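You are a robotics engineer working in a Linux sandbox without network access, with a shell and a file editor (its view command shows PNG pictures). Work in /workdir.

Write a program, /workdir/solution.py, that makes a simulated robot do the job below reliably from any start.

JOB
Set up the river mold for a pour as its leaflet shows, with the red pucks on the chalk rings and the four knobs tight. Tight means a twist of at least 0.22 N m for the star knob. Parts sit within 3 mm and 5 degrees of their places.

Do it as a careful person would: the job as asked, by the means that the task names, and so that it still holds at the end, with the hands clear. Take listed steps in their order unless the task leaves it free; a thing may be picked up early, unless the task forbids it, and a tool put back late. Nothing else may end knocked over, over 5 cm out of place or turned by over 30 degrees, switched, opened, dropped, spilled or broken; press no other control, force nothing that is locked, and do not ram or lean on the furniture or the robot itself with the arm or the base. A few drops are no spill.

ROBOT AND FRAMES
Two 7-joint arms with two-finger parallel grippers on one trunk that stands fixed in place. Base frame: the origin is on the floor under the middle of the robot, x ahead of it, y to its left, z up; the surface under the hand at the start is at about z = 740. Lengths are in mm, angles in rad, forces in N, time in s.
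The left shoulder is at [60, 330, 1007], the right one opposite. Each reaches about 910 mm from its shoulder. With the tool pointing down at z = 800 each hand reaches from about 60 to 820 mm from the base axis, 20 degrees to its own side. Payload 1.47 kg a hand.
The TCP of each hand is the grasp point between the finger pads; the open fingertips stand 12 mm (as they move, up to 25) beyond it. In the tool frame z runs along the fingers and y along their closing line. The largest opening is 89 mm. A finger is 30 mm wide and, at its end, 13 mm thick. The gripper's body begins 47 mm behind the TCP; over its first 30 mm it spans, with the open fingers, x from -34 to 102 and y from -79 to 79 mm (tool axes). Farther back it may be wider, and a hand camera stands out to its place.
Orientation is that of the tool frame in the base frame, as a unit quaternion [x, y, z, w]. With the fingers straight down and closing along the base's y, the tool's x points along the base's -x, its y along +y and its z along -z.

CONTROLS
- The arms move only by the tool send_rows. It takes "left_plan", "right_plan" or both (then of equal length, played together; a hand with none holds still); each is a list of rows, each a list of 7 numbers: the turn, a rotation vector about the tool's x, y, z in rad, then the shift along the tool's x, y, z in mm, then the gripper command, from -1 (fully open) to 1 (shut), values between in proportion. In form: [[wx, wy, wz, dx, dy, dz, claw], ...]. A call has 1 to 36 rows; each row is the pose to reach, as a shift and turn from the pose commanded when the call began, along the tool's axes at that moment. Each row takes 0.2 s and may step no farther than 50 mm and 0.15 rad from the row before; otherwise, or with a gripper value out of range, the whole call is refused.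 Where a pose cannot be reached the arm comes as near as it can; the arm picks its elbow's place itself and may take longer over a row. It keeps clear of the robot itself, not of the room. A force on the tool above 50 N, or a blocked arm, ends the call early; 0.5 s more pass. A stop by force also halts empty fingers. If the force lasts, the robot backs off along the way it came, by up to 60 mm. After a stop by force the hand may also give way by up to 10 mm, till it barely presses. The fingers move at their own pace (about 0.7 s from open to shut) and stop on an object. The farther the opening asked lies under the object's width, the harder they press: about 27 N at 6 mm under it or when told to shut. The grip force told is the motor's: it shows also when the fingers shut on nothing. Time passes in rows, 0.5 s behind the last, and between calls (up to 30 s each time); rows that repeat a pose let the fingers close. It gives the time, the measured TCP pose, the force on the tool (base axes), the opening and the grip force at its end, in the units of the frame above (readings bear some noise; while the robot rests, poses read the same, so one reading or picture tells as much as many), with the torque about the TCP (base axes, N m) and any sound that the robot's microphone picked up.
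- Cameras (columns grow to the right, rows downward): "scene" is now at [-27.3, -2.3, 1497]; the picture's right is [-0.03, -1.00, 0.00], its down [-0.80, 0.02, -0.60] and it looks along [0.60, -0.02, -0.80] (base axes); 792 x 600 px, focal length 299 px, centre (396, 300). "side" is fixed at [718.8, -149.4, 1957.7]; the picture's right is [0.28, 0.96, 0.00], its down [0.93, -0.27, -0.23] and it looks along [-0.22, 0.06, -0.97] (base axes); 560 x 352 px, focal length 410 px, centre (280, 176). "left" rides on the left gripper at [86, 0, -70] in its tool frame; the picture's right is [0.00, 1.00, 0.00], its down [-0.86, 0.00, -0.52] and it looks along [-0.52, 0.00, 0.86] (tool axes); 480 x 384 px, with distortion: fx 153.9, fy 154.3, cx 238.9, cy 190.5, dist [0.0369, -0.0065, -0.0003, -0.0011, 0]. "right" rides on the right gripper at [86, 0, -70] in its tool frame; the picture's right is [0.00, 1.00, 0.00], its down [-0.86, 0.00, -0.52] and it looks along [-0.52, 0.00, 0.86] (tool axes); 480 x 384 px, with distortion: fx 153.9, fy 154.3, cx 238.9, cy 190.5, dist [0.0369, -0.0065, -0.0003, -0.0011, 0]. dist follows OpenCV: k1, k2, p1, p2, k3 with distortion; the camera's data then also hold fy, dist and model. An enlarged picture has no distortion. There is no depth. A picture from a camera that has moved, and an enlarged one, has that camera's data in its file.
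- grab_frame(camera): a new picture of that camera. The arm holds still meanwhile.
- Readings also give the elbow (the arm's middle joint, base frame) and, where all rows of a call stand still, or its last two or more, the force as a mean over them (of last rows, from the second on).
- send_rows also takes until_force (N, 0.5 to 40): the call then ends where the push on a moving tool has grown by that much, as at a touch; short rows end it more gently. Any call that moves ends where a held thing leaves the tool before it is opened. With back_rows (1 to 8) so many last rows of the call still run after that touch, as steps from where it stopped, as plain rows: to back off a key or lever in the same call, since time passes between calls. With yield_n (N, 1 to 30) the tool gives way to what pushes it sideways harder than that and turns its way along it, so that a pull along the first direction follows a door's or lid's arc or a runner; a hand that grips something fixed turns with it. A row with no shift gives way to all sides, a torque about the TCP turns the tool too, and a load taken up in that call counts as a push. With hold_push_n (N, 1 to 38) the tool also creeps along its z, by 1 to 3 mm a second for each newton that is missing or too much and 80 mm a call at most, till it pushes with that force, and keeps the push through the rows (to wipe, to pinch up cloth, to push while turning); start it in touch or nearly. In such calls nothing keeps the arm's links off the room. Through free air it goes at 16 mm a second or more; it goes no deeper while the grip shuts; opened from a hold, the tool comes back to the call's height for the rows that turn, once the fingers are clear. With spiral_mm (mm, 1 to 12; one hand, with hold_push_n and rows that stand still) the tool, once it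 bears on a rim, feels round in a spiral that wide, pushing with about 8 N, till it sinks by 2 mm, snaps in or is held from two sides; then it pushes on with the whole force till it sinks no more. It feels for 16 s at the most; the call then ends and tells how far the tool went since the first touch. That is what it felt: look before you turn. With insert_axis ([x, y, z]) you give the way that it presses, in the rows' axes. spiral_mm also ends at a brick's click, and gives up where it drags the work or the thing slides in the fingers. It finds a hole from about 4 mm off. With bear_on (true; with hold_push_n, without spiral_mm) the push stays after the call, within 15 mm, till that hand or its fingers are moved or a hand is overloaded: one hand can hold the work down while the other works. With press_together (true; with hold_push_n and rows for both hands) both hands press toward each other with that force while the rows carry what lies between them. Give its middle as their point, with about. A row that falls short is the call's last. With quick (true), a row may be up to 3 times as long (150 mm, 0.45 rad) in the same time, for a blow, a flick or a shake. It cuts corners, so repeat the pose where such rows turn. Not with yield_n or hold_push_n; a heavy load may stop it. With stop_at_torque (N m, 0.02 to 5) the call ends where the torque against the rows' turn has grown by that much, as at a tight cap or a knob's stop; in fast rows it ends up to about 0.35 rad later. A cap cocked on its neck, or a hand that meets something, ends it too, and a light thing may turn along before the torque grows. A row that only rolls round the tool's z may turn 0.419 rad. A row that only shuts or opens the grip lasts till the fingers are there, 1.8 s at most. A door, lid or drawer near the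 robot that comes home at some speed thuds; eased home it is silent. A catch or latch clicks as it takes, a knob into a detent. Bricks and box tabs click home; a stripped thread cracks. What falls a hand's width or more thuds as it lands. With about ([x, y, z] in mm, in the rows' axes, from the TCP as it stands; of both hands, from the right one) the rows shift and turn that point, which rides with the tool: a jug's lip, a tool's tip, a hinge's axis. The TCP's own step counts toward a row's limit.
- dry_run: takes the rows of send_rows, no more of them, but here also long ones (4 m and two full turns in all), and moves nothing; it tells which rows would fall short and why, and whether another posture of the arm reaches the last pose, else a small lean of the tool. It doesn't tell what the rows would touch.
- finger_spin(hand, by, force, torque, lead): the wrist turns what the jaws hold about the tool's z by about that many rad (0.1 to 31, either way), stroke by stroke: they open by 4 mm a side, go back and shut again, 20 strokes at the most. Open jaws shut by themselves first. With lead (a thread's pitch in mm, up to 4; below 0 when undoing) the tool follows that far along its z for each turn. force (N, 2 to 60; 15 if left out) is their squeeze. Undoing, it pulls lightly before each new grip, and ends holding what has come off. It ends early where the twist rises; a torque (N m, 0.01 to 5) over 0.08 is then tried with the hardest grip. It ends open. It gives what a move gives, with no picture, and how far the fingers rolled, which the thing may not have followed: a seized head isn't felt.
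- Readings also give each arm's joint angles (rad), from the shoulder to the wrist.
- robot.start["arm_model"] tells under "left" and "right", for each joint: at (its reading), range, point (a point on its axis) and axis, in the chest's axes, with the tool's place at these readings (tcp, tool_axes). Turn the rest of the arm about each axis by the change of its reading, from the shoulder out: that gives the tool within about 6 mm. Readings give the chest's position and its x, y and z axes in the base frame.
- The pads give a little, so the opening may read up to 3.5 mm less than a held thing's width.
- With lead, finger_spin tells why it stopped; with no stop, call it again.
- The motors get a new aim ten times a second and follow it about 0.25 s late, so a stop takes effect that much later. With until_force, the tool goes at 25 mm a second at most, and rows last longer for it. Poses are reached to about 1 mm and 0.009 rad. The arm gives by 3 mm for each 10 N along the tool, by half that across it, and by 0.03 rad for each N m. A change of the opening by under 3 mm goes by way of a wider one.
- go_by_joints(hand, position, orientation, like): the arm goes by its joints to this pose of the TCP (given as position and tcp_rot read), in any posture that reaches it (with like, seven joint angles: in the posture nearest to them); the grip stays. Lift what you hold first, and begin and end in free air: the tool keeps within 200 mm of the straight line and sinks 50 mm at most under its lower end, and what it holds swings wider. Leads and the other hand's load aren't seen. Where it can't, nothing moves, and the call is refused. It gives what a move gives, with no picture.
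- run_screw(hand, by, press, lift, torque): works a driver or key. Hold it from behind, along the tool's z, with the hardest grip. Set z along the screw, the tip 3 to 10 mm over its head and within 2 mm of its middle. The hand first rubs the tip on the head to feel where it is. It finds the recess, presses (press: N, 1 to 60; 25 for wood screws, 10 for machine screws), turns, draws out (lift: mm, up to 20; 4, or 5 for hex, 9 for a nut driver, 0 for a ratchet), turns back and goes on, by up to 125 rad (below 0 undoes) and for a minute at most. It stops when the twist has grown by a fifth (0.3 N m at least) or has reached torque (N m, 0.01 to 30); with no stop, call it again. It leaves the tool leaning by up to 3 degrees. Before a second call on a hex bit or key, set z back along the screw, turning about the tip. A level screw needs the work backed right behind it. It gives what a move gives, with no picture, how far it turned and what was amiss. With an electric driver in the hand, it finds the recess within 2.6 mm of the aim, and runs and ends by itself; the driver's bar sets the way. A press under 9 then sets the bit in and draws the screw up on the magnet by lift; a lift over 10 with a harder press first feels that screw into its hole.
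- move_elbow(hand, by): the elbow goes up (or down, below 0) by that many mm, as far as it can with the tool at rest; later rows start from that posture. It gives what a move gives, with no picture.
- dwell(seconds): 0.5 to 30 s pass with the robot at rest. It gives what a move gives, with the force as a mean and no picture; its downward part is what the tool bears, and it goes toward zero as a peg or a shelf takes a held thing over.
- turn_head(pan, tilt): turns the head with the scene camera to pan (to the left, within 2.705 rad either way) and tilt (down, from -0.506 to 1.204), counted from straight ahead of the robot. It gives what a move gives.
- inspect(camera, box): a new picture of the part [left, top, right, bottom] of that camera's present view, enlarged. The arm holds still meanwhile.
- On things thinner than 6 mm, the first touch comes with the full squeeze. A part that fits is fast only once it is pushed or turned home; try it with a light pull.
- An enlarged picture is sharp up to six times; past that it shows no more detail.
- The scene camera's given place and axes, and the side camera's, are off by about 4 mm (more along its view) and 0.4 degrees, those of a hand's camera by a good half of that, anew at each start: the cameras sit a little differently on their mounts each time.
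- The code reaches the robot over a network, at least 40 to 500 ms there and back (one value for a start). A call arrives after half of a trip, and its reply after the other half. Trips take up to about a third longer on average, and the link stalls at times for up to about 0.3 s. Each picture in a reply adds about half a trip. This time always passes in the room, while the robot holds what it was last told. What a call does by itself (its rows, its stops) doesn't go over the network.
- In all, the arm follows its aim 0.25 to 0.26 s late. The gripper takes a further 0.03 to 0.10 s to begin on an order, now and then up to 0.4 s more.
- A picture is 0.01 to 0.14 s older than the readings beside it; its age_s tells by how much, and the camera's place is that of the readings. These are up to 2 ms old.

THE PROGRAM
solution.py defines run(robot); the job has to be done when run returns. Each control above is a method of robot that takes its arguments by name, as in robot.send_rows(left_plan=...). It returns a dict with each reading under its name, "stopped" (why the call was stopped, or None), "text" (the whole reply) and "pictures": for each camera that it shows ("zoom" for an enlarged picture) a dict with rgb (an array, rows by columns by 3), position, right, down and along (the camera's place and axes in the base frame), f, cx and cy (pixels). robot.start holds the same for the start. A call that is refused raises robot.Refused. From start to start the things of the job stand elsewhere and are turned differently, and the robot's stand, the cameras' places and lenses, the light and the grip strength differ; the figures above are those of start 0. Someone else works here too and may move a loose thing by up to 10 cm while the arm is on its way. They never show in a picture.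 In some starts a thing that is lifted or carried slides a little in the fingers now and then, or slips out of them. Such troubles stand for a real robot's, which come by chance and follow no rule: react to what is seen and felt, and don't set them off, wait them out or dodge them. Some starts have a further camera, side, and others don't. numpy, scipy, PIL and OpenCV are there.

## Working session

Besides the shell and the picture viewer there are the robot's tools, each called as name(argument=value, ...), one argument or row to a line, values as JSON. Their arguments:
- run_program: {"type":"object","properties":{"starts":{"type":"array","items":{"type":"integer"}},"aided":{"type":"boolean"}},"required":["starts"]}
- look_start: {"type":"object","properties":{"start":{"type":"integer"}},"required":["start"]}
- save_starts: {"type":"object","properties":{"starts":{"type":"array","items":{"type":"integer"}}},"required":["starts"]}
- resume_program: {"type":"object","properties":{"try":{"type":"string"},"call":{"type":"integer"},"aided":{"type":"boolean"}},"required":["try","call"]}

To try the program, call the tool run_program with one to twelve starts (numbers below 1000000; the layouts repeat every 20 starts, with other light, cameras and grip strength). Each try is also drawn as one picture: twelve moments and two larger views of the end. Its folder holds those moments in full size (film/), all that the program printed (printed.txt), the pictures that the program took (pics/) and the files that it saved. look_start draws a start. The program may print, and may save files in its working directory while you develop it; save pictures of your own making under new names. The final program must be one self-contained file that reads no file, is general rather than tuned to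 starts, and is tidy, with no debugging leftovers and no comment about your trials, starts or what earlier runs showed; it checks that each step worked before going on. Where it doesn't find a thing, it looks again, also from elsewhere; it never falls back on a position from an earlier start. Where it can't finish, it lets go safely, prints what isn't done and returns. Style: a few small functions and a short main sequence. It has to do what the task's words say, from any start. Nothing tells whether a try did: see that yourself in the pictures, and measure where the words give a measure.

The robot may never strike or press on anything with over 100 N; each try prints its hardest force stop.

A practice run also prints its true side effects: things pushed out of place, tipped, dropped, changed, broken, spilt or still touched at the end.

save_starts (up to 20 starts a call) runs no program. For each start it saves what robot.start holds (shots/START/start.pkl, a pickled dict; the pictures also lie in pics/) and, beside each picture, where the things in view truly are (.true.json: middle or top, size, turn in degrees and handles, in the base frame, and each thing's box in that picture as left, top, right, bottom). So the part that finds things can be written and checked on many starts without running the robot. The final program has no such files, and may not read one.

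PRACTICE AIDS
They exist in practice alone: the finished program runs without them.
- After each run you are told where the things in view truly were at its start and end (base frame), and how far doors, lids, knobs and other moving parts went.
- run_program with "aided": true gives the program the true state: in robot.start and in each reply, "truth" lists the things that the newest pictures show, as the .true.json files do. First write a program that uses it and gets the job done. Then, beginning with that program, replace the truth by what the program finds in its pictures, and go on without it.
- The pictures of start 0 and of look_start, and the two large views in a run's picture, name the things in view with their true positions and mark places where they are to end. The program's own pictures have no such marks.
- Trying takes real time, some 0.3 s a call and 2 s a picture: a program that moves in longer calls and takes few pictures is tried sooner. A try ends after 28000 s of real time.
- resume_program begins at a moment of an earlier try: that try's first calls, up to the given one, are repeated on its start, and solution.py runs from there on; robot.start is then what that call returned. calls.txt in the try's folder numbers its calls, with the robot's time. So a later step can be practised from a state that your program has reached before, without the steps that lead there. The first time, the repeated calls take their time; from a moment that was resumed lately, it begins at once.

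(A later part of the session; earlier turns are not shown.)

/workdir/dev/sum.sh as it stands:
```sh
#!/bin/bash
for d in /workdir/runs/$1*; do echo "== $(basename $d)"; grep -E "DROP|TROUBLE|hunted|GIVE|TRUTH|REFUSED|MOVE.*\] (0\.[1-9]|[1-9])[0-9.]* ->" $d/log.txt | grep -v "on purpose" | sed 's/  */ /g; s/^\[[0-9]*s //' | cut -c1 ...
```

run_program(
  starts=[112,92,95,89,87,115,117,83],
  aided=true,
)

```text
start 112: the program ran to its end; ended at 277 s after 171 calls; force stops 0; side effects: none; picture: runs/034_start112/film.png
truly, at the start (base frame, mm): long mold wall middle [424.0, 73.0, 762.0], turned -89.0 degrees; short mold wall middle [624.0, 273.0, 762.0], turned -158.0 degrees; walnut slab middle [568.0, -294.0, 751.0], turned 5.0 degrees; clamp bar middle [641.0, -496.0, 748.0], turned -77.0 degrees; long mold wall middle [605.0, 187.0, 762.0], turned 0.0 degrees; short mold wall middle [547.0, 124.0, 762.0], turned 118.0 degrees; walnut slab middle [676.0, -409.0, 751.0], turned 178.0 degrees; clamp bar middle [583.0, -575.0, 748.0], turned 82.0 degrees; hold-down puck middle [758.0, 79.0, 751.0], turned 67.0 degrees; hold-down puck middle [688.0, 129.0, 751.0], turned -29.0 degrees; hold-down puck middle [497.0, 289.0, 751.0], turned 145.0 degrees; hold-down puck middle [755.0, 367.0, 751.0], turned -25.0 degrees; bubble level middle [508.0, 357.0, 747.0], turned 25.0 degrees; star knob middle [789.0, 298.0, 750.0], turned -140.0 degrees; star knob middle [699.0, 36.0, 750.0], turned -61.0 degrees; star knob middle [425.0, -186.0, 750.0], turned -166.0 degrees
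truly, at the end (base frame, mm): long mold wall middle [499.0, -80.0, 775.0], turned -90.0 degrees; short mold wall middle [564.0, 57.0, 775.0], turned 90.0 degrees; walnut slab middle [568.0, -294.0, 751.0], turned 5.0 degrees; clamp bar middle [641.0, -496.0, 748.0], turned -77.0 degrees; long mold wall middle [631.0, -80.0, 775.0], turned 90.0 degrees; short mold wall middle [566.0, -216.0, 775.0], turned 90.0 degrees; walnut slab middle [676.0, -409.0, 751.0], turned 178.0 degrees; clamp bar middle [583.0, -575.0, 748.0], turned 82.0 degrees; hold-down puck middle [758.0, 79.0, 751.0], turned 67.0 degrees; hold-down puck middle [688.0, 129.0, 751.0], turned -29.0 degrees; hold-down puck middle [497.0, 289.0, 751.0], turned 145.0 degrees; hold-down puck middle [755.0, 367.0, 751.0], turned -25.0 degrees; bubble level middle [508.0, 357.0, 747.0], turned 25.0 degrees; star knob middle [789.0, 298.0, 750.0], turned -140.0 degrees; star knob middle [699.0, 36.0, 750.0], turned -61.0 degrees; star knob middle [425.0, -186.0, 750.0], turned -166.0 degrees
Not done: slab, 2 of 2 not in place.
Not done: puck, 4 of 4 not in place.
Not done: clamp bar, 2 of 2 not in place.
Not done: knob, 4 of 4 not in place.
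Not done: level, 1 of 1 not in place.

start 92: the program ran to its end; ended at 349 s after 171 calls; force stops 0; side effects: none; picture: runs/034_start92/film.png
truly, at the start (base frame, mm): long mold wall middle [424.0, 73.0, 762.0], turned -89.0 degrees; short mold wall middle [624.0, 273.0, 762.0], turned -158.0 degrees; walnut slab middle [568.0, -294.0, 751.0], turned 5.0 degrees; clamp bar middle [641.0, -496.0, 748.0], turned -77.0 degrees; long mold wall middle [605.0, 187.0, 762.0], turned 0.0 degrees; short mold wall middle [547.0, 124.0, 762.0], turned 118.0 degrees; walnut slab middle [676.0, -409.0, 751.0], turned 178.0 degrees; clamp bar middle [583.0, -575.0, 748.0], turned 82.0 degrees; hold-down puck middle [758.0, 79.0, 751.0], turned 67.0 degrees; hold-down puck middle [688.0, 129.0, 751.0], turned -29.0 degrees; hold-down puck middle [497.0, 289.0, 751.0], turned 145.0 degrees; hold-down puck middle [755.0, 367.0, 751.0], turned -25.0 degrees; bubble level middle [508.0, 357.0, 747.0], turned 25.0 degrees; star knob middle [789.0, 298.0, 750.0], turned -140.0 degrees; star knob middle [699.0, 36.0, 750.0], turned -61.0 degrees; star knob middle [425.0, -186.0, 750.0], turned -166.0 degrees
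truly, at the end (base frame, mm): long mold wall middle [499.0, -80.0, 775.0], turned -90.0 degrees; short mold wall middle [566.0, 56.0, 775.0], turned 90.0 degrees; walnut slab middle [568.0, -294.0, 751.0], turned 5.0 degrees; clamp bar middle [641.0, -496.0, 748.0], turned -77.0 degrees; long mold wall middle [631.0, -80.0, 775.0], turned 90.0 degrees; short mold wall middle [566.0, -216.0, 775.0], turned 90.0 degrees; walnut slab middle [676.0, -409.0, 751.0], turned 178.0 degrees; clamp bar middle [583.0, -575.0, 748.0], turned 82.0 degrees; hold-down puck middle [758.0, 79.0, 751.0], turned 67.0 degrees; hold-down puck middle [688.0, 129.0, 751.0], turned -29.0 degrees; hold-down puck middle [497.0, 289.0, 751.0], turned 145.0 degrees; hold-down puck middle [755.0, 367.0, 751.0], turned -25.0 degrees; bubble level middle [508.0, 357.0, 747.0], turned 25.0 degrees; star knob middle [789.0, 298.0, 750.0], turned -140.0 degrees; star knob middle [699.0, 36.0, 750.0], turned -61.0 degrees; star knob middle [425.0, -186.0, 750.0], turned -166.0 degrees
Not done: slab, 2 of 2 not in place.
Not done: puck, 4 of 4 not in place.
Not done: clamp bar, 2 of 2 not in place.
Not done: knob, 4 of 4 not in place.
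Not done: level, 1 of 1 not in place.

start 95: the program ran to its end; ended at 416 s after 221 calls; force stops 0; side effects: none; picture: runs/034_start95/film.png
truly, at the start (base frame, mm): long mold wall middle [679.0, 173.0, 762.0], turned 14.0 degrees; short mold wall middle [432.0, -208.0, 762.0], turned 13.0 degrees; walnut slab middle [581.0, -426.0, 751.0], turned -175.0 degrees; clamp bar middle [659.0, -602.0, 748.0], turned 99.0 degrees; long mold wall middle [590.0, 97.0, 762.0], turned 4.0 degrees; short mold wall middle [583.0, 291.0, 762.0], turned 95.0 degrees; walnut slab middle [600.0, -504.0, 751.0], turned -180.0 degrees; clamp bar middle [522.0, -689.0, 748.0], turned -104.0 degrees; hold-down puck middle [622.0, 10.0, 751.0], turned -145.0 degrees; hold-down puck middle [437.0, 287.0, 751.0], turned 68.0 degrees; hold-down puck middle [484.0, 312.0, 751.0], turned -83.0 degrees; hold-down puck middle [861.0, 33.0, 751.0], turned -112.0 degrees; bubble level middle [438.0, 183.0, 747.0], turned 24.0 degrees; star knob middle [735.0, -45.0, 750.0], turned -6.0 degrees; star knob middle [717.0, -192.0, 750.0], turned 24.0 degrees; star knob middle [733.0, -123.0, 750.0], turned 5.0 degrees
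truly, at the end (base frame, mm): long mold wall middle [631.0, -180.0, 775.0], turned 90.0 degrees; short mold wall middle [566.0, -316.0, 775.0], turned -90.0 degrees; walnut slab middle [581.0, -426.0, 751.0], turned -175.0 degrees; clamp bar middle [659.0, -602.0, 748.0], turned 99.0 degrees; long mold wall middle [499.0, -180.0, 775.0], turned -90.0 degrees; short mold wall middle [566.0, -44.0, 775.0], turned 90.0 degrees; walnut slab middle [600.0, -504.0, 751.0], turned -180.0 degrees; clamp bar middle [522.0, -689.0, 748.0], turned -104.0 degrees; hold-down puck middle [622.0, 10.0, 751.0], turned -145.0 degrees; hold-down puck middle [437.0, 287.0, 751.0], turned 68.0 degrees; hold-down puck middle [484.0, 312.0, 751.0], turned -83.0 degrees; hold-down puck middle [861.0, 33.0, 751.0], turned -112.0 degrees; bubble level middle [438.0, 183.0, 747.0], turned 24.0 degrees; star knob middle [735.0, -45.0, 750.0], turned -6.0 degrees; star knob middle [717.0, -192.0, 750.0], turned 24.0 degrees; star knob middle [733.0, -123.0, 750.0], turned 5.0 degrees
Trying again with a long wall: a long wall is not where it was.
Not done: slab, 2 of 2 not in place.
Not done: puck, 4 of 4 not in place.
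Not done: clamp bar, 2 of 2 not in place.
Not done: knob, 4 of 4 not in place.
Not done: level, 1 of 1 not in place.

start 89: the program ran to its end; ended at 307 s after 182 calls; force stops 0; side effects: none; picture: runs/034_start89/film.png
truly, at the start (base frame, mm): long mold wall middle [429.0, 113.0, 762.0], turned -91.0 degrees; short mold wall middle [528.0, 60.0, 762.0], turned -81.0 degrees; walnut slab middle [610.0, -350.0, 751.0], turned -7.0 degrees; clamp bar middle [626.0, -523.0, 748.0], turned -94.0 degrees; long mold wall middle [606.0, 134.0, 762.0], turned -2.0 degrees; short mold wall middle [667.0, 232.0, 762.0], turned 143.0 degrees; walnut slab middle [616.0, -452.0, 751.0], turned 179.0 degrees; clamp bar middle [692.0, -589.0, 748.0], turned -85.0 degrees; hold-down puck middle [654.0, 80.0, 751.0], turned -161.0 degrees; hold-down puck middle [491.0, 261.0, 751.0], turned -59.0 degrees; hold-down puck middle [620.0, 327.0, 751.0], turned -65.0 degrees; hold-down puck middle [486.0, 333.0, 751.0], turned 68.0 degrees; bubble level middle [796.0, 134.0, 747.0], turned 165.0 degrees; star knob middle [551.0, 243.0, 750.0], turned -107.0 degrees; star knob middle [778.0, -143.0, 750.0], turned -105.0 degrees; star knob middle [716.0, -136.0, 750.0], turned 112.0 degrees
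truly, at the end (base frame, mm): long mold wall middle [631.0, -130.0, 775.0], turned 90.0 degrees; short mold wall middle [566.0, -266.0, 775.0], turned -90.0 degrees; walnut slab middle [610.0, -350.0, 751.0], turned -7.0 degrees; clamp bar middle [626.0, -523.0, 748.0], turned -94.0 degrees; long mold wall middle [499.0, -130.0, 775.0], turned -90.0 degrees; short mold wall middle [565.0, 6.0, 775.0], turned 90.0 degrees; walnut slab middle [616.0, -452.0, 751.0], turned 179.0 degrees; clamp bar middle [692.0, -589.0, 748.0], turned -85.0 degrees; hold-down puck middle [654.0, 80.0, 751.0], turned -161.0 degrees; hold-down puck middle [491.0, 261.0, 751.0], turned -59.0 degrees; hold-down puck middle [620.0, 327.0, 751.0], turned -65.0 degrees; hold-down puck middle [486.0, 333.0, 751.0], turned 68.0 degrees; bubble level middle [796.0, 134.0, 747.0], turned 165.0 degrees; star knob middle [551.0, 243.0, 750.0], turned -107.0 degrees; star knob middle [778.0, -143.0, 750.0], turned -105.0 degrees; star knob middle [716.0, -136.0, 750.0], turned 112.0 degrees
Not done: slab, 2 of 2 not in place.
Not done: puck, 4 of 4 not in place.
Not done: clamp bar, 2 of 2 not in place.
Not done: knob, 4 of 4 not in place.
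Not done: level, 1 of 1 not in place.

start 87: the program ran to its end; ended at 466 s after 231 calls; force stops 0; side effects: none; picture: runs/034_start87/film.png
truly, at the start (base frame, mm): long mold wall middle [598.0, 88.0, 762.0], turned -6.0 degrees; short mold wall middle [787.0, 238.0, 762.0], turned 69.0 degrees; walnut slab middle [555.0, -326.0, 751.0], turned 1.0 degrees; clamp bar middle [570.0, -498.0, 748.0], turned -105.0 degrees; long mold wall middle [605.0, 137.0, 762.0], turned 0.0 degrees; short mold wall middle [670.0, 378.0, 762.0], turned 57.0 degrees; walnut slab middle [568.0, -405.0, 751.0], turned -175.0 degrees; clamp bar middle [637.0, -587.0, 748.0], turned -94.0 degrees; hold-down puck middle [489.0, 214.0, 751.0], turned 32.0 degrees; hold-down puck middle [435.0, 180.0, 751.0], turned -169.0 degrees; hold-down puck middle [449.0, 273.0, 751.0], turned 154.0 degrees; hold-down puck middle [629.0, 283.0, 751.0], turned 80.0 degrees; bubble level middle [672.0, 195.0, 747.0], turned -113.0 degrees; star knob middle [711.0, -229.0, 750.0], turned 72.0 degrees; star knob middle [707.0, -3.0, 750.0], turned -95.0 degrees; star knob middle [750.0, -133.0, 750.0], turned -102.0 degrees
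truly, at the end (base frame, mm): long mold wall middle [499.0, -130.0, 775.0], turned -90.0 degrees; short mold wall middle [566.0, -265.0, 775.0], turned 90.0 degrees; walnut slab middle [555.0, -326.0, 751.0], turned 1.0 degrees; clamp bar middle [570.0, -498.0, 748.0], turned -105.0 degrees; long mold wall middle [631.0, -129.0, 775.0], turned 90.0 degrees; short mold wall middle [566.0, 7.0, 775.0], turned 90.0 degrees; walnut slab middle [568.0, -405.0, 751.0], turned -175.0 degrees; clamp bar middle [637.0, -587.0, 748.0], turned -94.0 degrees; hold-down puck middle [489.0, 214.0, 751.0], turned 32.0 degrees; hold-down puck middle [435.0, 180.0, 751.0], turned -169.0 degrees; hold-down puck middle [449.0, 273.0, 751.0], turned 154.0 degrees; hold-down puck middle [629.0, 283.0, 751.0], turned 80.0 degrees; bubble level middle [672.0, 195.0, 747.0], turned -113.0 degrees; star knob middle [711.0, -229.0, 750.0], turned 72.0 degrees; star knob middle [707.0, -3.0, 750.0], turned -95.0 degrees; star knob middle [750.0, -133.0, 750.0], turned -102.0 degrees
Not done: slab, 2 of 2 not in place.
Not done: puck, 4 of 4 not in place.
Not done: clamp bar, 2 of 2 not in place.
Not done: knob, 4 of 4 not in place.
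Not done: level, 1 of 1 not in place.

start 115: the program ran to its end; ended at 545 s after 297 calls; force stops 0; side effects: none; picture: runs/034_start115/film.png
truly, at the start (base frame, mm): long mold wall middle [679.0, 173.0, 762.0], turned 14.0 degrees; short mold wall middle [432.0, -208.0, 762.0], turned 13.0 degrees; walnut slab middle [581.0, -426.0, 751.0], turned -175.0 degrees; clamp bar middle [659.0, -602.0, 748.0], turned 99.0 degrees; long mold wall middle [590.0, 97.0, 762.0], turned 4.0 degrees; short mold wall middle [583.0, 291.0, 762.0], turned 95.0 degrees; walnut slab middle [600.0, -504.0, 751.0], turned -180.0 degrees; clamp bar middle [522.0, -689.0, 748.0], turned -104.0 degrees; hold-down puck middle [622.0, 10.0, 751.0], turned -145.0 degrees; hold-down puck middle [437.0, 287.0, 751.0], turned 68.0 degrees; hold-down puck middle [484.0, 312.0, 751.0], turned -83.0 degrees; hold-down puck middle [861.0, 33.0, 751.0], turned -112.0 degrees; bubble level middle [438.0, 183.0, 747.0], turned 24.0 degrees; star knob middle [735.0, -45.0, 750.0], turned -6.0 degrees; star knob middle [717.0, -192.0, 750.0], turned 24.0 degrees; star knob middle [733.0, -123.0, 750.0], turned 5.0 degrees
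truly, at the end (base frame, mm): long mold wall middle [499.0, -180.0, 775.0], turned -90.0 degrees; short mold wall middle [565.0, -316.0, 775.0], turned -90.0 degrees; walnut slab middle [581.0, -426.0, 751.0], turned -175.0 degrees; clamp bar middle [659.0, -602.0, 748.0], turned 99.0 degrees; long mold wall middle [631.0, -180.0, 775.0], turned 90.0 degrees; short mold wall middle [566.0, -44.0, 775.0], turned 90.0 degrees; walnut slab middle [600.0, -504.0, 751.0], turned -180.0 degrees; clamp bar middle [522.0, -689.0, 748.0], turned -104.0 degrees; hold-down puck middle [623.0, 3.0, 751.0], turned -146.0 degrees; hold-down puck middle [437.0, 287.0, 751.0], turned 68.0 degrees; hold-down puck middle [484.0, 312.0, 751.0], turned -83.0 degrees; hold-down puck middle [861.0, 33.0, 751.0], turned -112.0 degrees; bubble level middle [438.0, 183.0, 747.0], turned 24.0 degrees; star knob middle [735.0, -45.0, 750.0], turned -6.0 degrees; star knob middle [717.0, -192.0, 750.0], turned 24.0 degrees; star knob middle [733.0, -123.0, 750.0], turned 5.0 degrees
Trying again with a long wall: a long wall is not where it was.
Trying again with a long wall: a long wall is not where it was.
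Not done: slab, 2 of 2 not in place.
Not done: puck, 4 of 4 not in place.
Not done: clamp bar, 2 of 2 not in place.
Not done: knob, 4 of 4 not in place.
Not done: level, 1 of 1 not in place.

start 117: the program ran to its end; ended at 767 s after 355 calls; force stops 0; side effects: none; picture: runs/034_start117/film.png
truly, at the start (base frame, mm): long mold wall middle [532.0, 91.0, 762.0], turned -2.0 degrees; short mold wall middle [509.0, 203.0, 762.0], turned -107.0 degrees; walnut slab middle [490.0, -390.0, 751.0], turned -179.0 degrees; clamp bar middle [527.0, -522.0, 748.0], turned -89.0 degrees; long mold wall middle [555.0, 137.0, 762.0], turned 0.0 degrees; short mold wall middle [545.0, 301.0, 762.0], turned 151.0 degrees; walnut slab middle [587.0, -457.0, 751.0], turned 179.0 degrees; clamp bar middle [475.0, -640.0, 748.0], turned 123.0 degrees; hold-down puck middle [428.0, 279.0, 751.0], turned -170.0 degrees; hold-down puck middle [461.0, 340.0, 751.0], turned 125.0 degrees; hold-down puck middle [630.0, 226.0, 751.0], turned 99.0 degrees; hold-down puck middle [393.0, 218.0, 751.0], turned -41.0 degrees; bubble level middle [396.0, 351.0, 747.0], turned 128.0 degrees; star knob middle [652.0, -54.0, 750.0], turned 130.0 degrees; star knob middle [697.0, -297.0, 750.0], turned 135.0 degrees; star knob middle [702.0, -148.0, 750.0], turned 85.0 degrees
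truly, at the end (base frame, mm): long mold wall middle [449.0, -130.0, 775.0], turned -90.0 degrees; short mold wall middle [516.0, -266.0, 775.0], turned -90.0 degrees; walnut slab middle [490.0, -390.0, 751.0], turned -179.0 degrees; clamp bar middle [527.0, -522.0, 748.0], turned -89.0 degrees; long mold wall middle [581.0, -130.0, 775.0], turned 90.0 degrees; short mold wall middle [514.0, 6.0, 775.0], turned 90.0 degrees; walnut slab middle [587.0, -457.0, 751.0], turned 179.0 degrees; clamp bar middle [475.0, -640.0, 748.0], turned 123.0 degrees; hold-down puck middle [428.0, 279.0, 751.0], turned -170.0 degrees; hold-down puck middle [461.0, 340.0, 751.0], turned 125.0 degrees; hold-down puck middle [630.0, 226.0, 751.0], turned 99.0 degrees; hold-down puck middle [393.0, 218.0, 751.0], turned -41.0 degrees; bubble level middle [396.0, 351.0, 747.0], turned 128.0 degrees; star knob middle [652.0, -54.0, 750.0], turned 130.0 degrees; star knob middle [697.0, -297.0, 750.0], turned 135.0 degrees; star knob middle [702.0, -148.0, 750.0], turned 85.0 degrees
Trying again with a long wall: a long wall does not go into its place.
Trying again with a short wall: a short wall is not where it was.
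Not done: slab, 2 of 2 not in place.
Not done: puck, 4 of 4 not in place.
Not done: clamp bar, 2 of 2 not in place.
Not done: knob, 4 of 4 not in place.
Not done: level, 1 of 1 not in place.

start 83: the program ran to its end; ended at 343 s after 176 calls; force stops 0; side effects: none; picture: runs/034_start83/film.png
truly, at the start (base frame, mm): long mold wall middle [505.0, 135.0, 762.0], turned 0.0 degrees; short mold wall middle [498.0, 401.0, 762.0], turned 10.0 degrees; walnut slab middle [709.0, -336.0, 751.0], turned 2.0 degrees; clamp bar middle [512.0, -489.0, 748.0], turned -97.0 degrees; long mold wall middle [592.0, 206.0, 762.0], turned 2.0 degrees; short mold wall middle [670.0, 331.0, 762.0], turned -131.0 degrees; walnut slab middle [502.0, -418.0, 751.0], turned 179.0 degrees; clamp bar middle [476.0, -581.0, 748.0], turned -75.0 degrees; hold-down puck middle [440.0, 304.0, 751.0], turned -106.0 degrees; hold-down puck middle [375.0, 398.0, 751.0], turned 81.0 degrees; hold-down puck middle [594.0, 92.0, 751.0], turned -91.0 degrees; hold-down puck middle [401.0, 173.0, 751.0], turned -170.0 degrees; bubble level middle [567.0, 271.0, 747.0], turned -170.0 degrees; star knob middle [642.0, 37.0, 750.0], turned -88.0 degrees; star knob middle [685.0, -27.0, 750.0], turned 85.0 degrees; star knob middle [610.0, -168.0, 750.0], turned -5.0 degrees
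truly, at the end (base frame, mm): long mold wall middle [531.0, -80.0, 775.0], turned 90.0 degrees; short mold wall middle [465.0, -216.0, 775.0], turned -90.0 degrees; walnut slab middle [709.0, -336.0, 751.0], turned 2.0 degrees; clamp bar middle [512.0, -489.0, 748.0], turned -97.0 degrees; long mold wall middle [399.0, -80.0, 775.0], turned -90.0 degrees; short mold wall middle [466.0, 56.0, 775.0], turned -90.0 degrees; walnut slab middle [502.0, -418.0, 751.0], turned 179.0 degrees; clamp bar middle [476.0, -581.0, 748.0], turned -75.0 degrees; hold-down puck middle [440.0, 304.0, 751.0], turned -106.0 degrees; hold-down puck middle [375.0, 398.0, 751.0], turned 81.0 degrees; hold-down puck middle [594.0, 92.0, 751.0], turned -91.0 degrees; hold-down puck middle [401.0, 173.0, 751.0], turned -170.0 degrees; bubble level middle [567.0, 271.0, 747.0], turned -170.0 degrees; star knob middle [642.0, 37.0, 750.0], turned -88.0 degrees; star knob middle [685.0, -27.0, 750.0], turned 85.0 degrees; star knob middle [610.0, -168.0, 750.0], turned -5.0 degrees
Not done: slab, 2 of 2 not in place.
Not done: puck, 4 of 4 not in place.
Not done: clamp bar, 2 of 2 not in place.
Not done: knob, 4 of 4 not in place.
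Not done: level, 1 of 1 not in place.
```

```bash
cd /workdir; cp dev/final_A.py solution.py; cat /tmp/h2.txt | awk -F'|' '{a=substr($2,2,3); b=substr($3,2,3); n[a"/"b]++; if (a!=b || a=="BAD") print} END{for(k in n) print k, n[k]}'; for d in runs/034*; do echo -n "$(basename $d): "; awk '/MOVE/{if(n)printf "%s%d ", t, n; n=0; t=substr($4,1,1)} /\] watch/{n++} END{print t n}' $d/log.txt; done; echo; grep -E "MOVE|sight|TROUB|review long|search long|hunted" runs/034_start115/log.txt | sed 's/  */ /g; s/^\[[0-9]*s //; s/\[ /[/g; s/ \]/]/g' | cut -c1-130 | head -30; echo; grep -E "MOVE|watch|TRUE|TROUB|  > " runs/034_start117/log.txt | sed 's/  */ /g; s/^\[[0-9]*s //; s/moved \[[^]]*\]//; s/\[ /[/g; s/ \]/]/g; s/| long.*//' | cut -c1-110 | awk '/TROUB/{print; exit} {print}' | tail -42
```

```text
3 short wall | BAD 0.66 err 115 tilt 0/101 | BAD 0.66 err 115 tilt 0/101
20 long wall | BAD -0.00 err 260 tilt 55/14 | BAD -0.00 err 260 tilt 55/14
OK /OK  25
/ 1
BAD/BAD 2
034_start112: l5 l3 s3 s3
034_start115: l5 l4 l5 s5 s5
034_start117: l22 l3 l5 s5 s3
034_start83: l5 l3 s5 s3
034_start87: l3 l5 s5 s3 s3
034_start89: l3 l5 s3 s5
034_start92: l5 l3 s3 s3
034_start95: l3 l3 l3 s5 s5

#31] search long wall 0.88(679,173,14) 0.86(590,97,4) 0.56(654,166,-166) 0.33(443,-181,90) 0.29(443,-166,90)
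#31] MOVE long wall left [589.68 97.17 784.] 0.0 -> [498.9 -179.91 797.] 2.9
#38] sight long wall 0.84 [-1.2 0.5 0. 0. 0. -1.] 10
#40] sight long wall 0.15 [-0. 1.7 0. 0. 0. -5.6] 11
#40] TROUBLE Trouble('a long wall is not where it was')
#44] review long wall loose 0.89 0.89 [0. -0. 0. 0. 0. -0.1]
#44] search long wall 0.33(564,51,-176) 0.32(579,21,4) 0.25(819,-288,94) 0.23(817,-265,94)
#54] search long wall 0.20(577,52,4) 0.18(578,21,4) 0.12(551,50,4) 0.11(600,22,4)
#62] hunted long wall 0.91 [599.06 37.72 746.] 1.57 13
#62] MOVE long wall left [678.69 172.65 784.] 0.0 -> [498.9 -179.91 797.] 2.9
#66] sight long wall 0.84 [-0.4 0.3 0. 0. 0. -1.4] 14
#68] sight long wall 0.93 [0.4 0.3 0. 0. 0. 0.6] 15
#98] MOVE long wall right [597.52 59.67 746.] 1.57 -> [475. 30.33 945.79] 4.0
#107] sight long wall 1.0 [-0.2 -0. 0.3 0. 0.8 0.] 28
#109] sight long wall 1.0 [-0.5 0. 0.4 -0. -0.9 -0.] 29
#126] sight long wall 0.68 [-0.2 -1.1 1.1 0.2 4.8 4.8] 32
#128] sight long wall 0.67 [-0.3 -0.3 0.3 0.2 4.3 4.3] 33
#158] MOVE long wall right [495.22 44.4 784.] 0.0 -> [630.9 -179.91 797.] 2.8
#167] sight long wall 0.37 [0.2 0.8 0. 0. 0. -1.1] 42
#167] TROUBLE Trouble('a long wall is not where it was')
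#174] review long wall seated 0.75 0.75 [0. -0.1 -0. 0. 0. -0.1]
#174] search long wall 0.84(495,44,-0) 0.84(495,44,-0) 0.25(815,-235,94) 0.24(821,-317,94)
#174] MOVE long wall right [495.36 44.41 784.] 0.0 -> [630.9 -179.91 797.] 3.1
#181] sight long wall 0.82 [-1.8 0.2 0. 0. 0. 0.5] 45
#183] sight long wall 0.84 [0.4 1. 0. 0. 0. -1.5] 46
#213] MOVE short wall left [583.08 290.81 784.] 0.0 -> [564.9 -43.91 797.] 2.7
#221] sight short wall 0.9 [-0.7 1.7 0. 0. 0. -1.8] 59
#223] sight short wall 0.94 [-0.6 -2.3 0. 0. 0. 0.5] 60
#253] MOVE short wall right [432.43 -208.64 784.] 0.0 -> [564.9 -315.91 797.] 8.8
#261] sight short wall 0.87 [0.1 0.4 0. 0. 0. -3.7] 73

#110] watch 0.28 0.28  27 off [0.2 0.7 26.3 1.1 -2.5 2.]
#110] TRUE est-true [1.3 -0.67 26.28] true-seat [-0.54 0.43 0.] yaw -90.0 tilt 1 
#114] watch 0.25 0.25  29 off [0.3 0.1 26.3 3.7 -0.9 1.9]
#114] TRUE est-true [0.7 -0.71 26.32] true-seat [-0.54 0.43 0.] yaw -90.0 tilt 2 
#118] > left stopped in row 3 (left hand): touch [3.6, -3.3, -0.7] [-0.23, -0.18, 0.02]
#118] watch 0.26 0.26  31 off [0.3 -0. 26.2 4.3 -0.5 2.]
#118] TRUE est-true [0.61 -0.71 26.23] true-seat [-0.54 0.43 0.] yaw -90.0 tilt 2 
#122] > left stopped in row 1 (left hand): touch [2.1, -2.7, 0.8] [0.39, -0.06, 0.12]
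#122] watch 0.26 0.26  33 off [0.2 -0. 25.6 3.6 -3.8 2.3]
#122] TRUE est-true [0.59 -0.71 25.58] true-seat [-0.54 0.43 0.] yaw -90.0 tilt 2 
#126] > left stopped in row 1 (left hand): touch [2.9, -2.5, -0.3] [-0.12, -0.17, -0.03]
#127] > left stopped in row 3 (left hand): touch [3.5, -3.2, -1.4] [-0.01, -0.2, 0.04]
#127] watch 0.25 0.25  35 off [0.3 -0.1 25.8 3.2 -4.2 2.3]
#127] TRUE est-true [0.5 -0.87 25.81] true-seat [-0.54 0.43 0.] yaw -90.0 tilt 2 
#131] watch 0.25 0.25  37 off [0.3 0.1 25.5 -3.8 -0.9 1.6]
#131] TRUE est-true [0.51 -0.72 25.47] true-seat [-0.54 0.43 0.] yaw -90.0 tilt 2 
#135] > left stopped in row 2 (left hand): touch [3.3, -3.2, 0.2] [0.16, -0.11, 0.07]
#135] watch 0.27 0.27  39 off [0.2 -0.4 25.4 1.2 -1.3 2.8]
#135] TRUE est-true [0.15 -0.68 25.42] true-seat [-0.54 0.43 0.] yaw -90.0 tilt 3 
#139] watch 0.26 0.26  41 off [0.2 0.1 25.6 -8.1 0.5 1.9]
#139] TRUE est-true [0.5 -0.63 25.62] true-seat [-0.54 0.43 0.] yaw -90.0 tilt 2 
#143] > left stopped in row 2 (left hand): touch [2.0, -2.9, 1.4] [0.06, -0.12, 0.06]
#143] watch 0.26 0.26  43 off [0.1 0. 25.7 -6.5 0.6 2.5]
#143] TRUE est-true [0.43 -0.51 25.72] true-seat [-0.54 0.43 0.] yaw -90.0 tilt 2 
#147] > left stopped in row 1 (left hand): touch [1.8, -2.8, 0.5] [-0.09, -0.13, 0.01]
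#147] watch 0.36 0.36  45 off [-0.1 -3.6 19.6 -0.9 1. 1.3]
#147] TRUE est-true [-3.03 -0.36 19.59] true-seat [-0.54 0.43 0.] yaw -90.0 tilt 3 
#151] > left stopped in row 1 (left hand): touch [2.8, -2.9, 0.0] [0.05, -0.11, 0.05]
#152] > left stopped in row 3 (left hand): touch [1.2, -3.3, 1.2] [0.01, -0.1, 0.06]
#152] watch 0.34 0.46  47 off [-7.4 -12.4 15.6 -6.2 2.9 2.]
#152] TRUE est-true [-12.03 6.96 15.56] true-seat [-0.54 0.43 0.] yaw -90.0 tilt 2 
#156] watch 0.37 0.42  49 off [-4.9 -4.5 17.1 -21.8 8.7 5.8]
#156] TRUE est-true [-8.51 5.67 16.16] true-seat [3.46 -0.57 1.] yaw -90.0 tilt 9 
#160] > left stopped in row 2 (left hand): touch [0.1, 0.7, 0.4] [-0.2, -0.01, 0.01]
#160] watch 0.44 0.44  51 off [-5. -4.6 17.2 -22.9 9.4 6.1]
#160] TRUE est-true [-8.63 5.75 16.18] true-seat [3.46 -0.57 1.] yaw -90.0 tilt 9 
#164] watch 0.36 0.36  53 off [-4.8 -1.8 17.6 -18.5 12.1 3.9]
#164] TRUE est-true [-6.65 5.62 16.6] true-seat [4.46 -0.57 1.] yaw -90.0 tilt 13 
#168] > left stopped in row 3 (left hand): touch [-0.2, -0.7, -0.2] [0.02, -0.03, 0.01]
#168] watch 0.34 0.34  55 off [-5. -1.9 17.2 -16. 7.9 5.2]
#168] TRUE est-true [-6.7 5.71 16.17] true-seat [4.46 -0.57 1.] yaw -90.0 tilt 13 
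#168] TROUBLE Trouble('a long wall does not go into its place')
```

```bash
cd /workdir; f() { sed 's/  */ /g; s/^\[[0-9]*s //; s/\[ /[/g; s/ \]/]/g; s/| long.*//' | cut -c1-150; }; awk '/MOVE/{p=1} p' runs/034_start117/log.txt | head -19 | f; echo; awk '/MOVE/{p=1} p' runs/034_start115/log.txt | head -6 | f; python3 - <<'E'
import cv2,glob,numpy as np
def g(r,k): return cv2.imread(glob.glob(f'/workdir/runs/{r}/d{k:03d}_*')[0])
rows=[np.hstack([g('034_start115',10),g('034_start115',11),g('034_start115',42)]), np.hstack([g('034_start117',13),g('034_start117',15)])]
W=max(r.shape[1] for r in rows)
cv2.imwrite('/workdir/dev/a.png',cv2.resize(np.vstack([np.pad(r,((0,0),(0,W-r.shape[1]),(0,0))) for r in rows]),None,fx=.8,fy=.8,interpolation=cv2.INTER_AREA))
E
```

```text
#80] MOVE long wall left [554.1 137.88 784.] 0.0 -> [448.54 -129.43 797.] 2.8
#84] sight long wall 0.85 [-0.3 -0.2 0. 0. 0. -0.1] 16
#86] sight long wall 0.9 [-0.5 0.1 0. 0. 0. -0.9] 17
#89] at grasp [0.4 0.5 1.7 -0. 4. -1.3]
#90] width 11.6
#93] watch 0.41 0.41 moved [1.8 1.4 5.3 0. 4.5 5.7] 19 off [1.4 0.9 115.7 -3.6 3.4 2.4]
#93] TRUE est-true [1.36 -0.78 25.68] true-seat [-0.54 -0.57 90.] yaw -90.0 tilt 0 
#97] > left stopped in row 5 (left hand): touch [0.0, 0.2, 1.3] [0.43, 0.07, 0.09]
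#97] watch 0.24 0.24 moved [-0.3 0. 0.6 0. -0.7 -0.5] 21 off [0.1 -0.3 31.7 4.9 -0. 1.9]
#97] TRUE est-true [1.36 -0.58 25.71] true-seat [-1.54 0.43 6.] yaw -90.0 tilt 0 
#101] > left stopped in row 1 (left hand): touch [-0.2, 0.9, -0.9] [-0.15, -0.05, -0.02]
#102] > left stopped in row 3 (left hand): touch [0.4, -0.7, 0.0] [-0.49, -0.07, 0.02]
#102] watch 0.23 0.23 moved [0. 0. 0.4 0. 1.3 -0.6] 23 off [-0. -0.2 32.2 4.9 -2.9 0.8]
#102] TRUE est-true [1.41 -0.5 26.22] true-seat [-1.54 0.43 6.] yaw -90.0 tilt 0 
#106] watch 0.26 0.26 moved [-0.1 -0.1 -0.2 0. -0.3 0.9] 25 off [0.2 0.7 26. 1.9 -0.9 1.3]
#106] TRUE est-true [1.27 -0.61 25.96] true-seat [-0.54 0.43 0.] yaw -90.0 tilt 1 
#110] > left stopped in row 3 (left hand): touch [2.9, -1.6, 1.4] [0.04, -0.1, 0.02]
#110] watch 0.28 0.28 moved [0. 0. 0.4 0. -1.5 0.4] 27 off [0.2 0.7 26.3 1.1 -2.5 2.]
#110] TRUE est-true [1.3 -0.67 26.28] true-seat [-0.54 0.43 0.] yaw -90.0 tilt 1 

#31] MOVE long wall left [589.68 97.17 784.] 0.0 -> [498.9 -179.91 797.] 2.9
#38] sight long wall 0.84 [-1.2 0.5 0. 0. 0. -1.] 10
#40] sight long wall 0.15 [-0. 1.7 0. 0. 0. -5.6] 11
#40] TROUBLE Trouble('a long wall is not where it was')
#40] part at [588.45 97.56 784.]
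#44] review long wall loose 0.89 0.89 [0. -0. 0. 0. 0. -0.1]
```

View /workdir/dev/a.png

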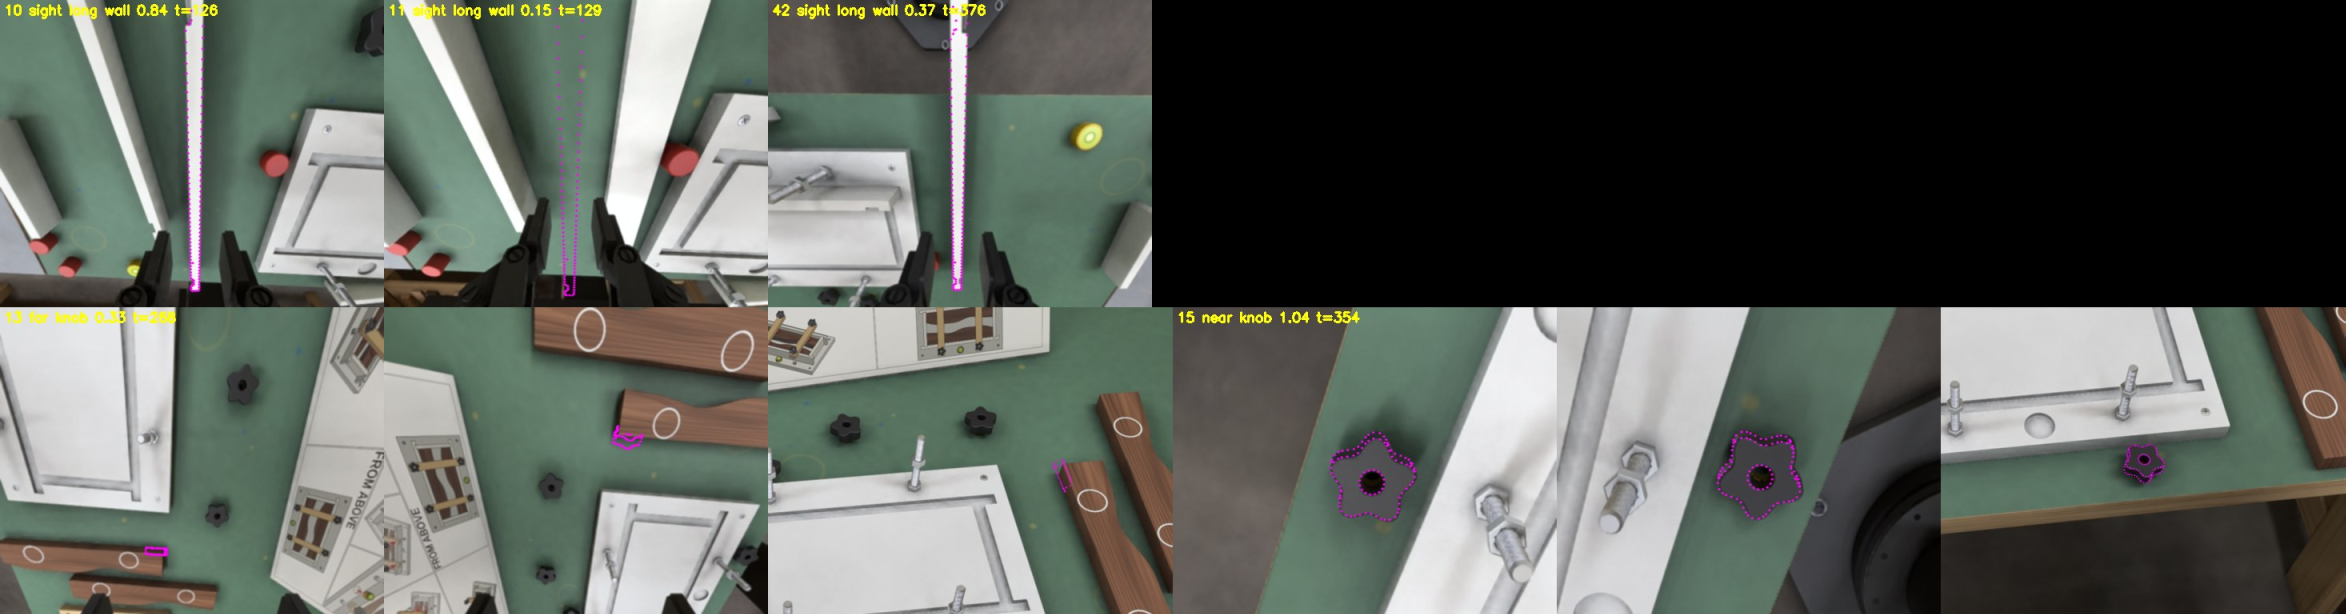

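```bash
cd /workdir; python3 - <<'E'
import re,glob,cv2,numpy as np
rows=[]
for r,which in (('031_start83',0),('031_start87',0),('031_start91',-1)):
    d=f'runs/{r}'; calls=[l.split() for l in open(d+'/calls.txt')]
    s=''.join({'inspect':'i','send_rows':'r','go_by_joints':'G'}.get(c[3],'?') for c in calls)
    m=list(re.finditer('G(iiir+){15,}',s))[which]
    insp=[k for k,c in enumerate(s) if c=='i']
    ps=sorted(glob.glob(d+'/pics/*zoom.png'), key=lambda p:int(p.split('/')[-1].split('_')[0]))
    ks=[k for k in insp if m.start()<k<m.end()]; ims=[]
    for j in (1,2,7,8,len(ks)-2,len(ks)-1):
        i=cv2.imread(ps[insp.index(ks[j])]); i=cv2.resize(i,(330,264),interpolation=cv2.INTER_AREA); cv2.putText(i,f'{r[4:]} {ks[j]+1}',(4,16),0,.55,(0,255,255),2); ims.append(i)
    rows.append(np.hstack(ims))
cv2.imwrite('dev/a.png',np.vstack(rows))
E
```

```text
(no output)
```

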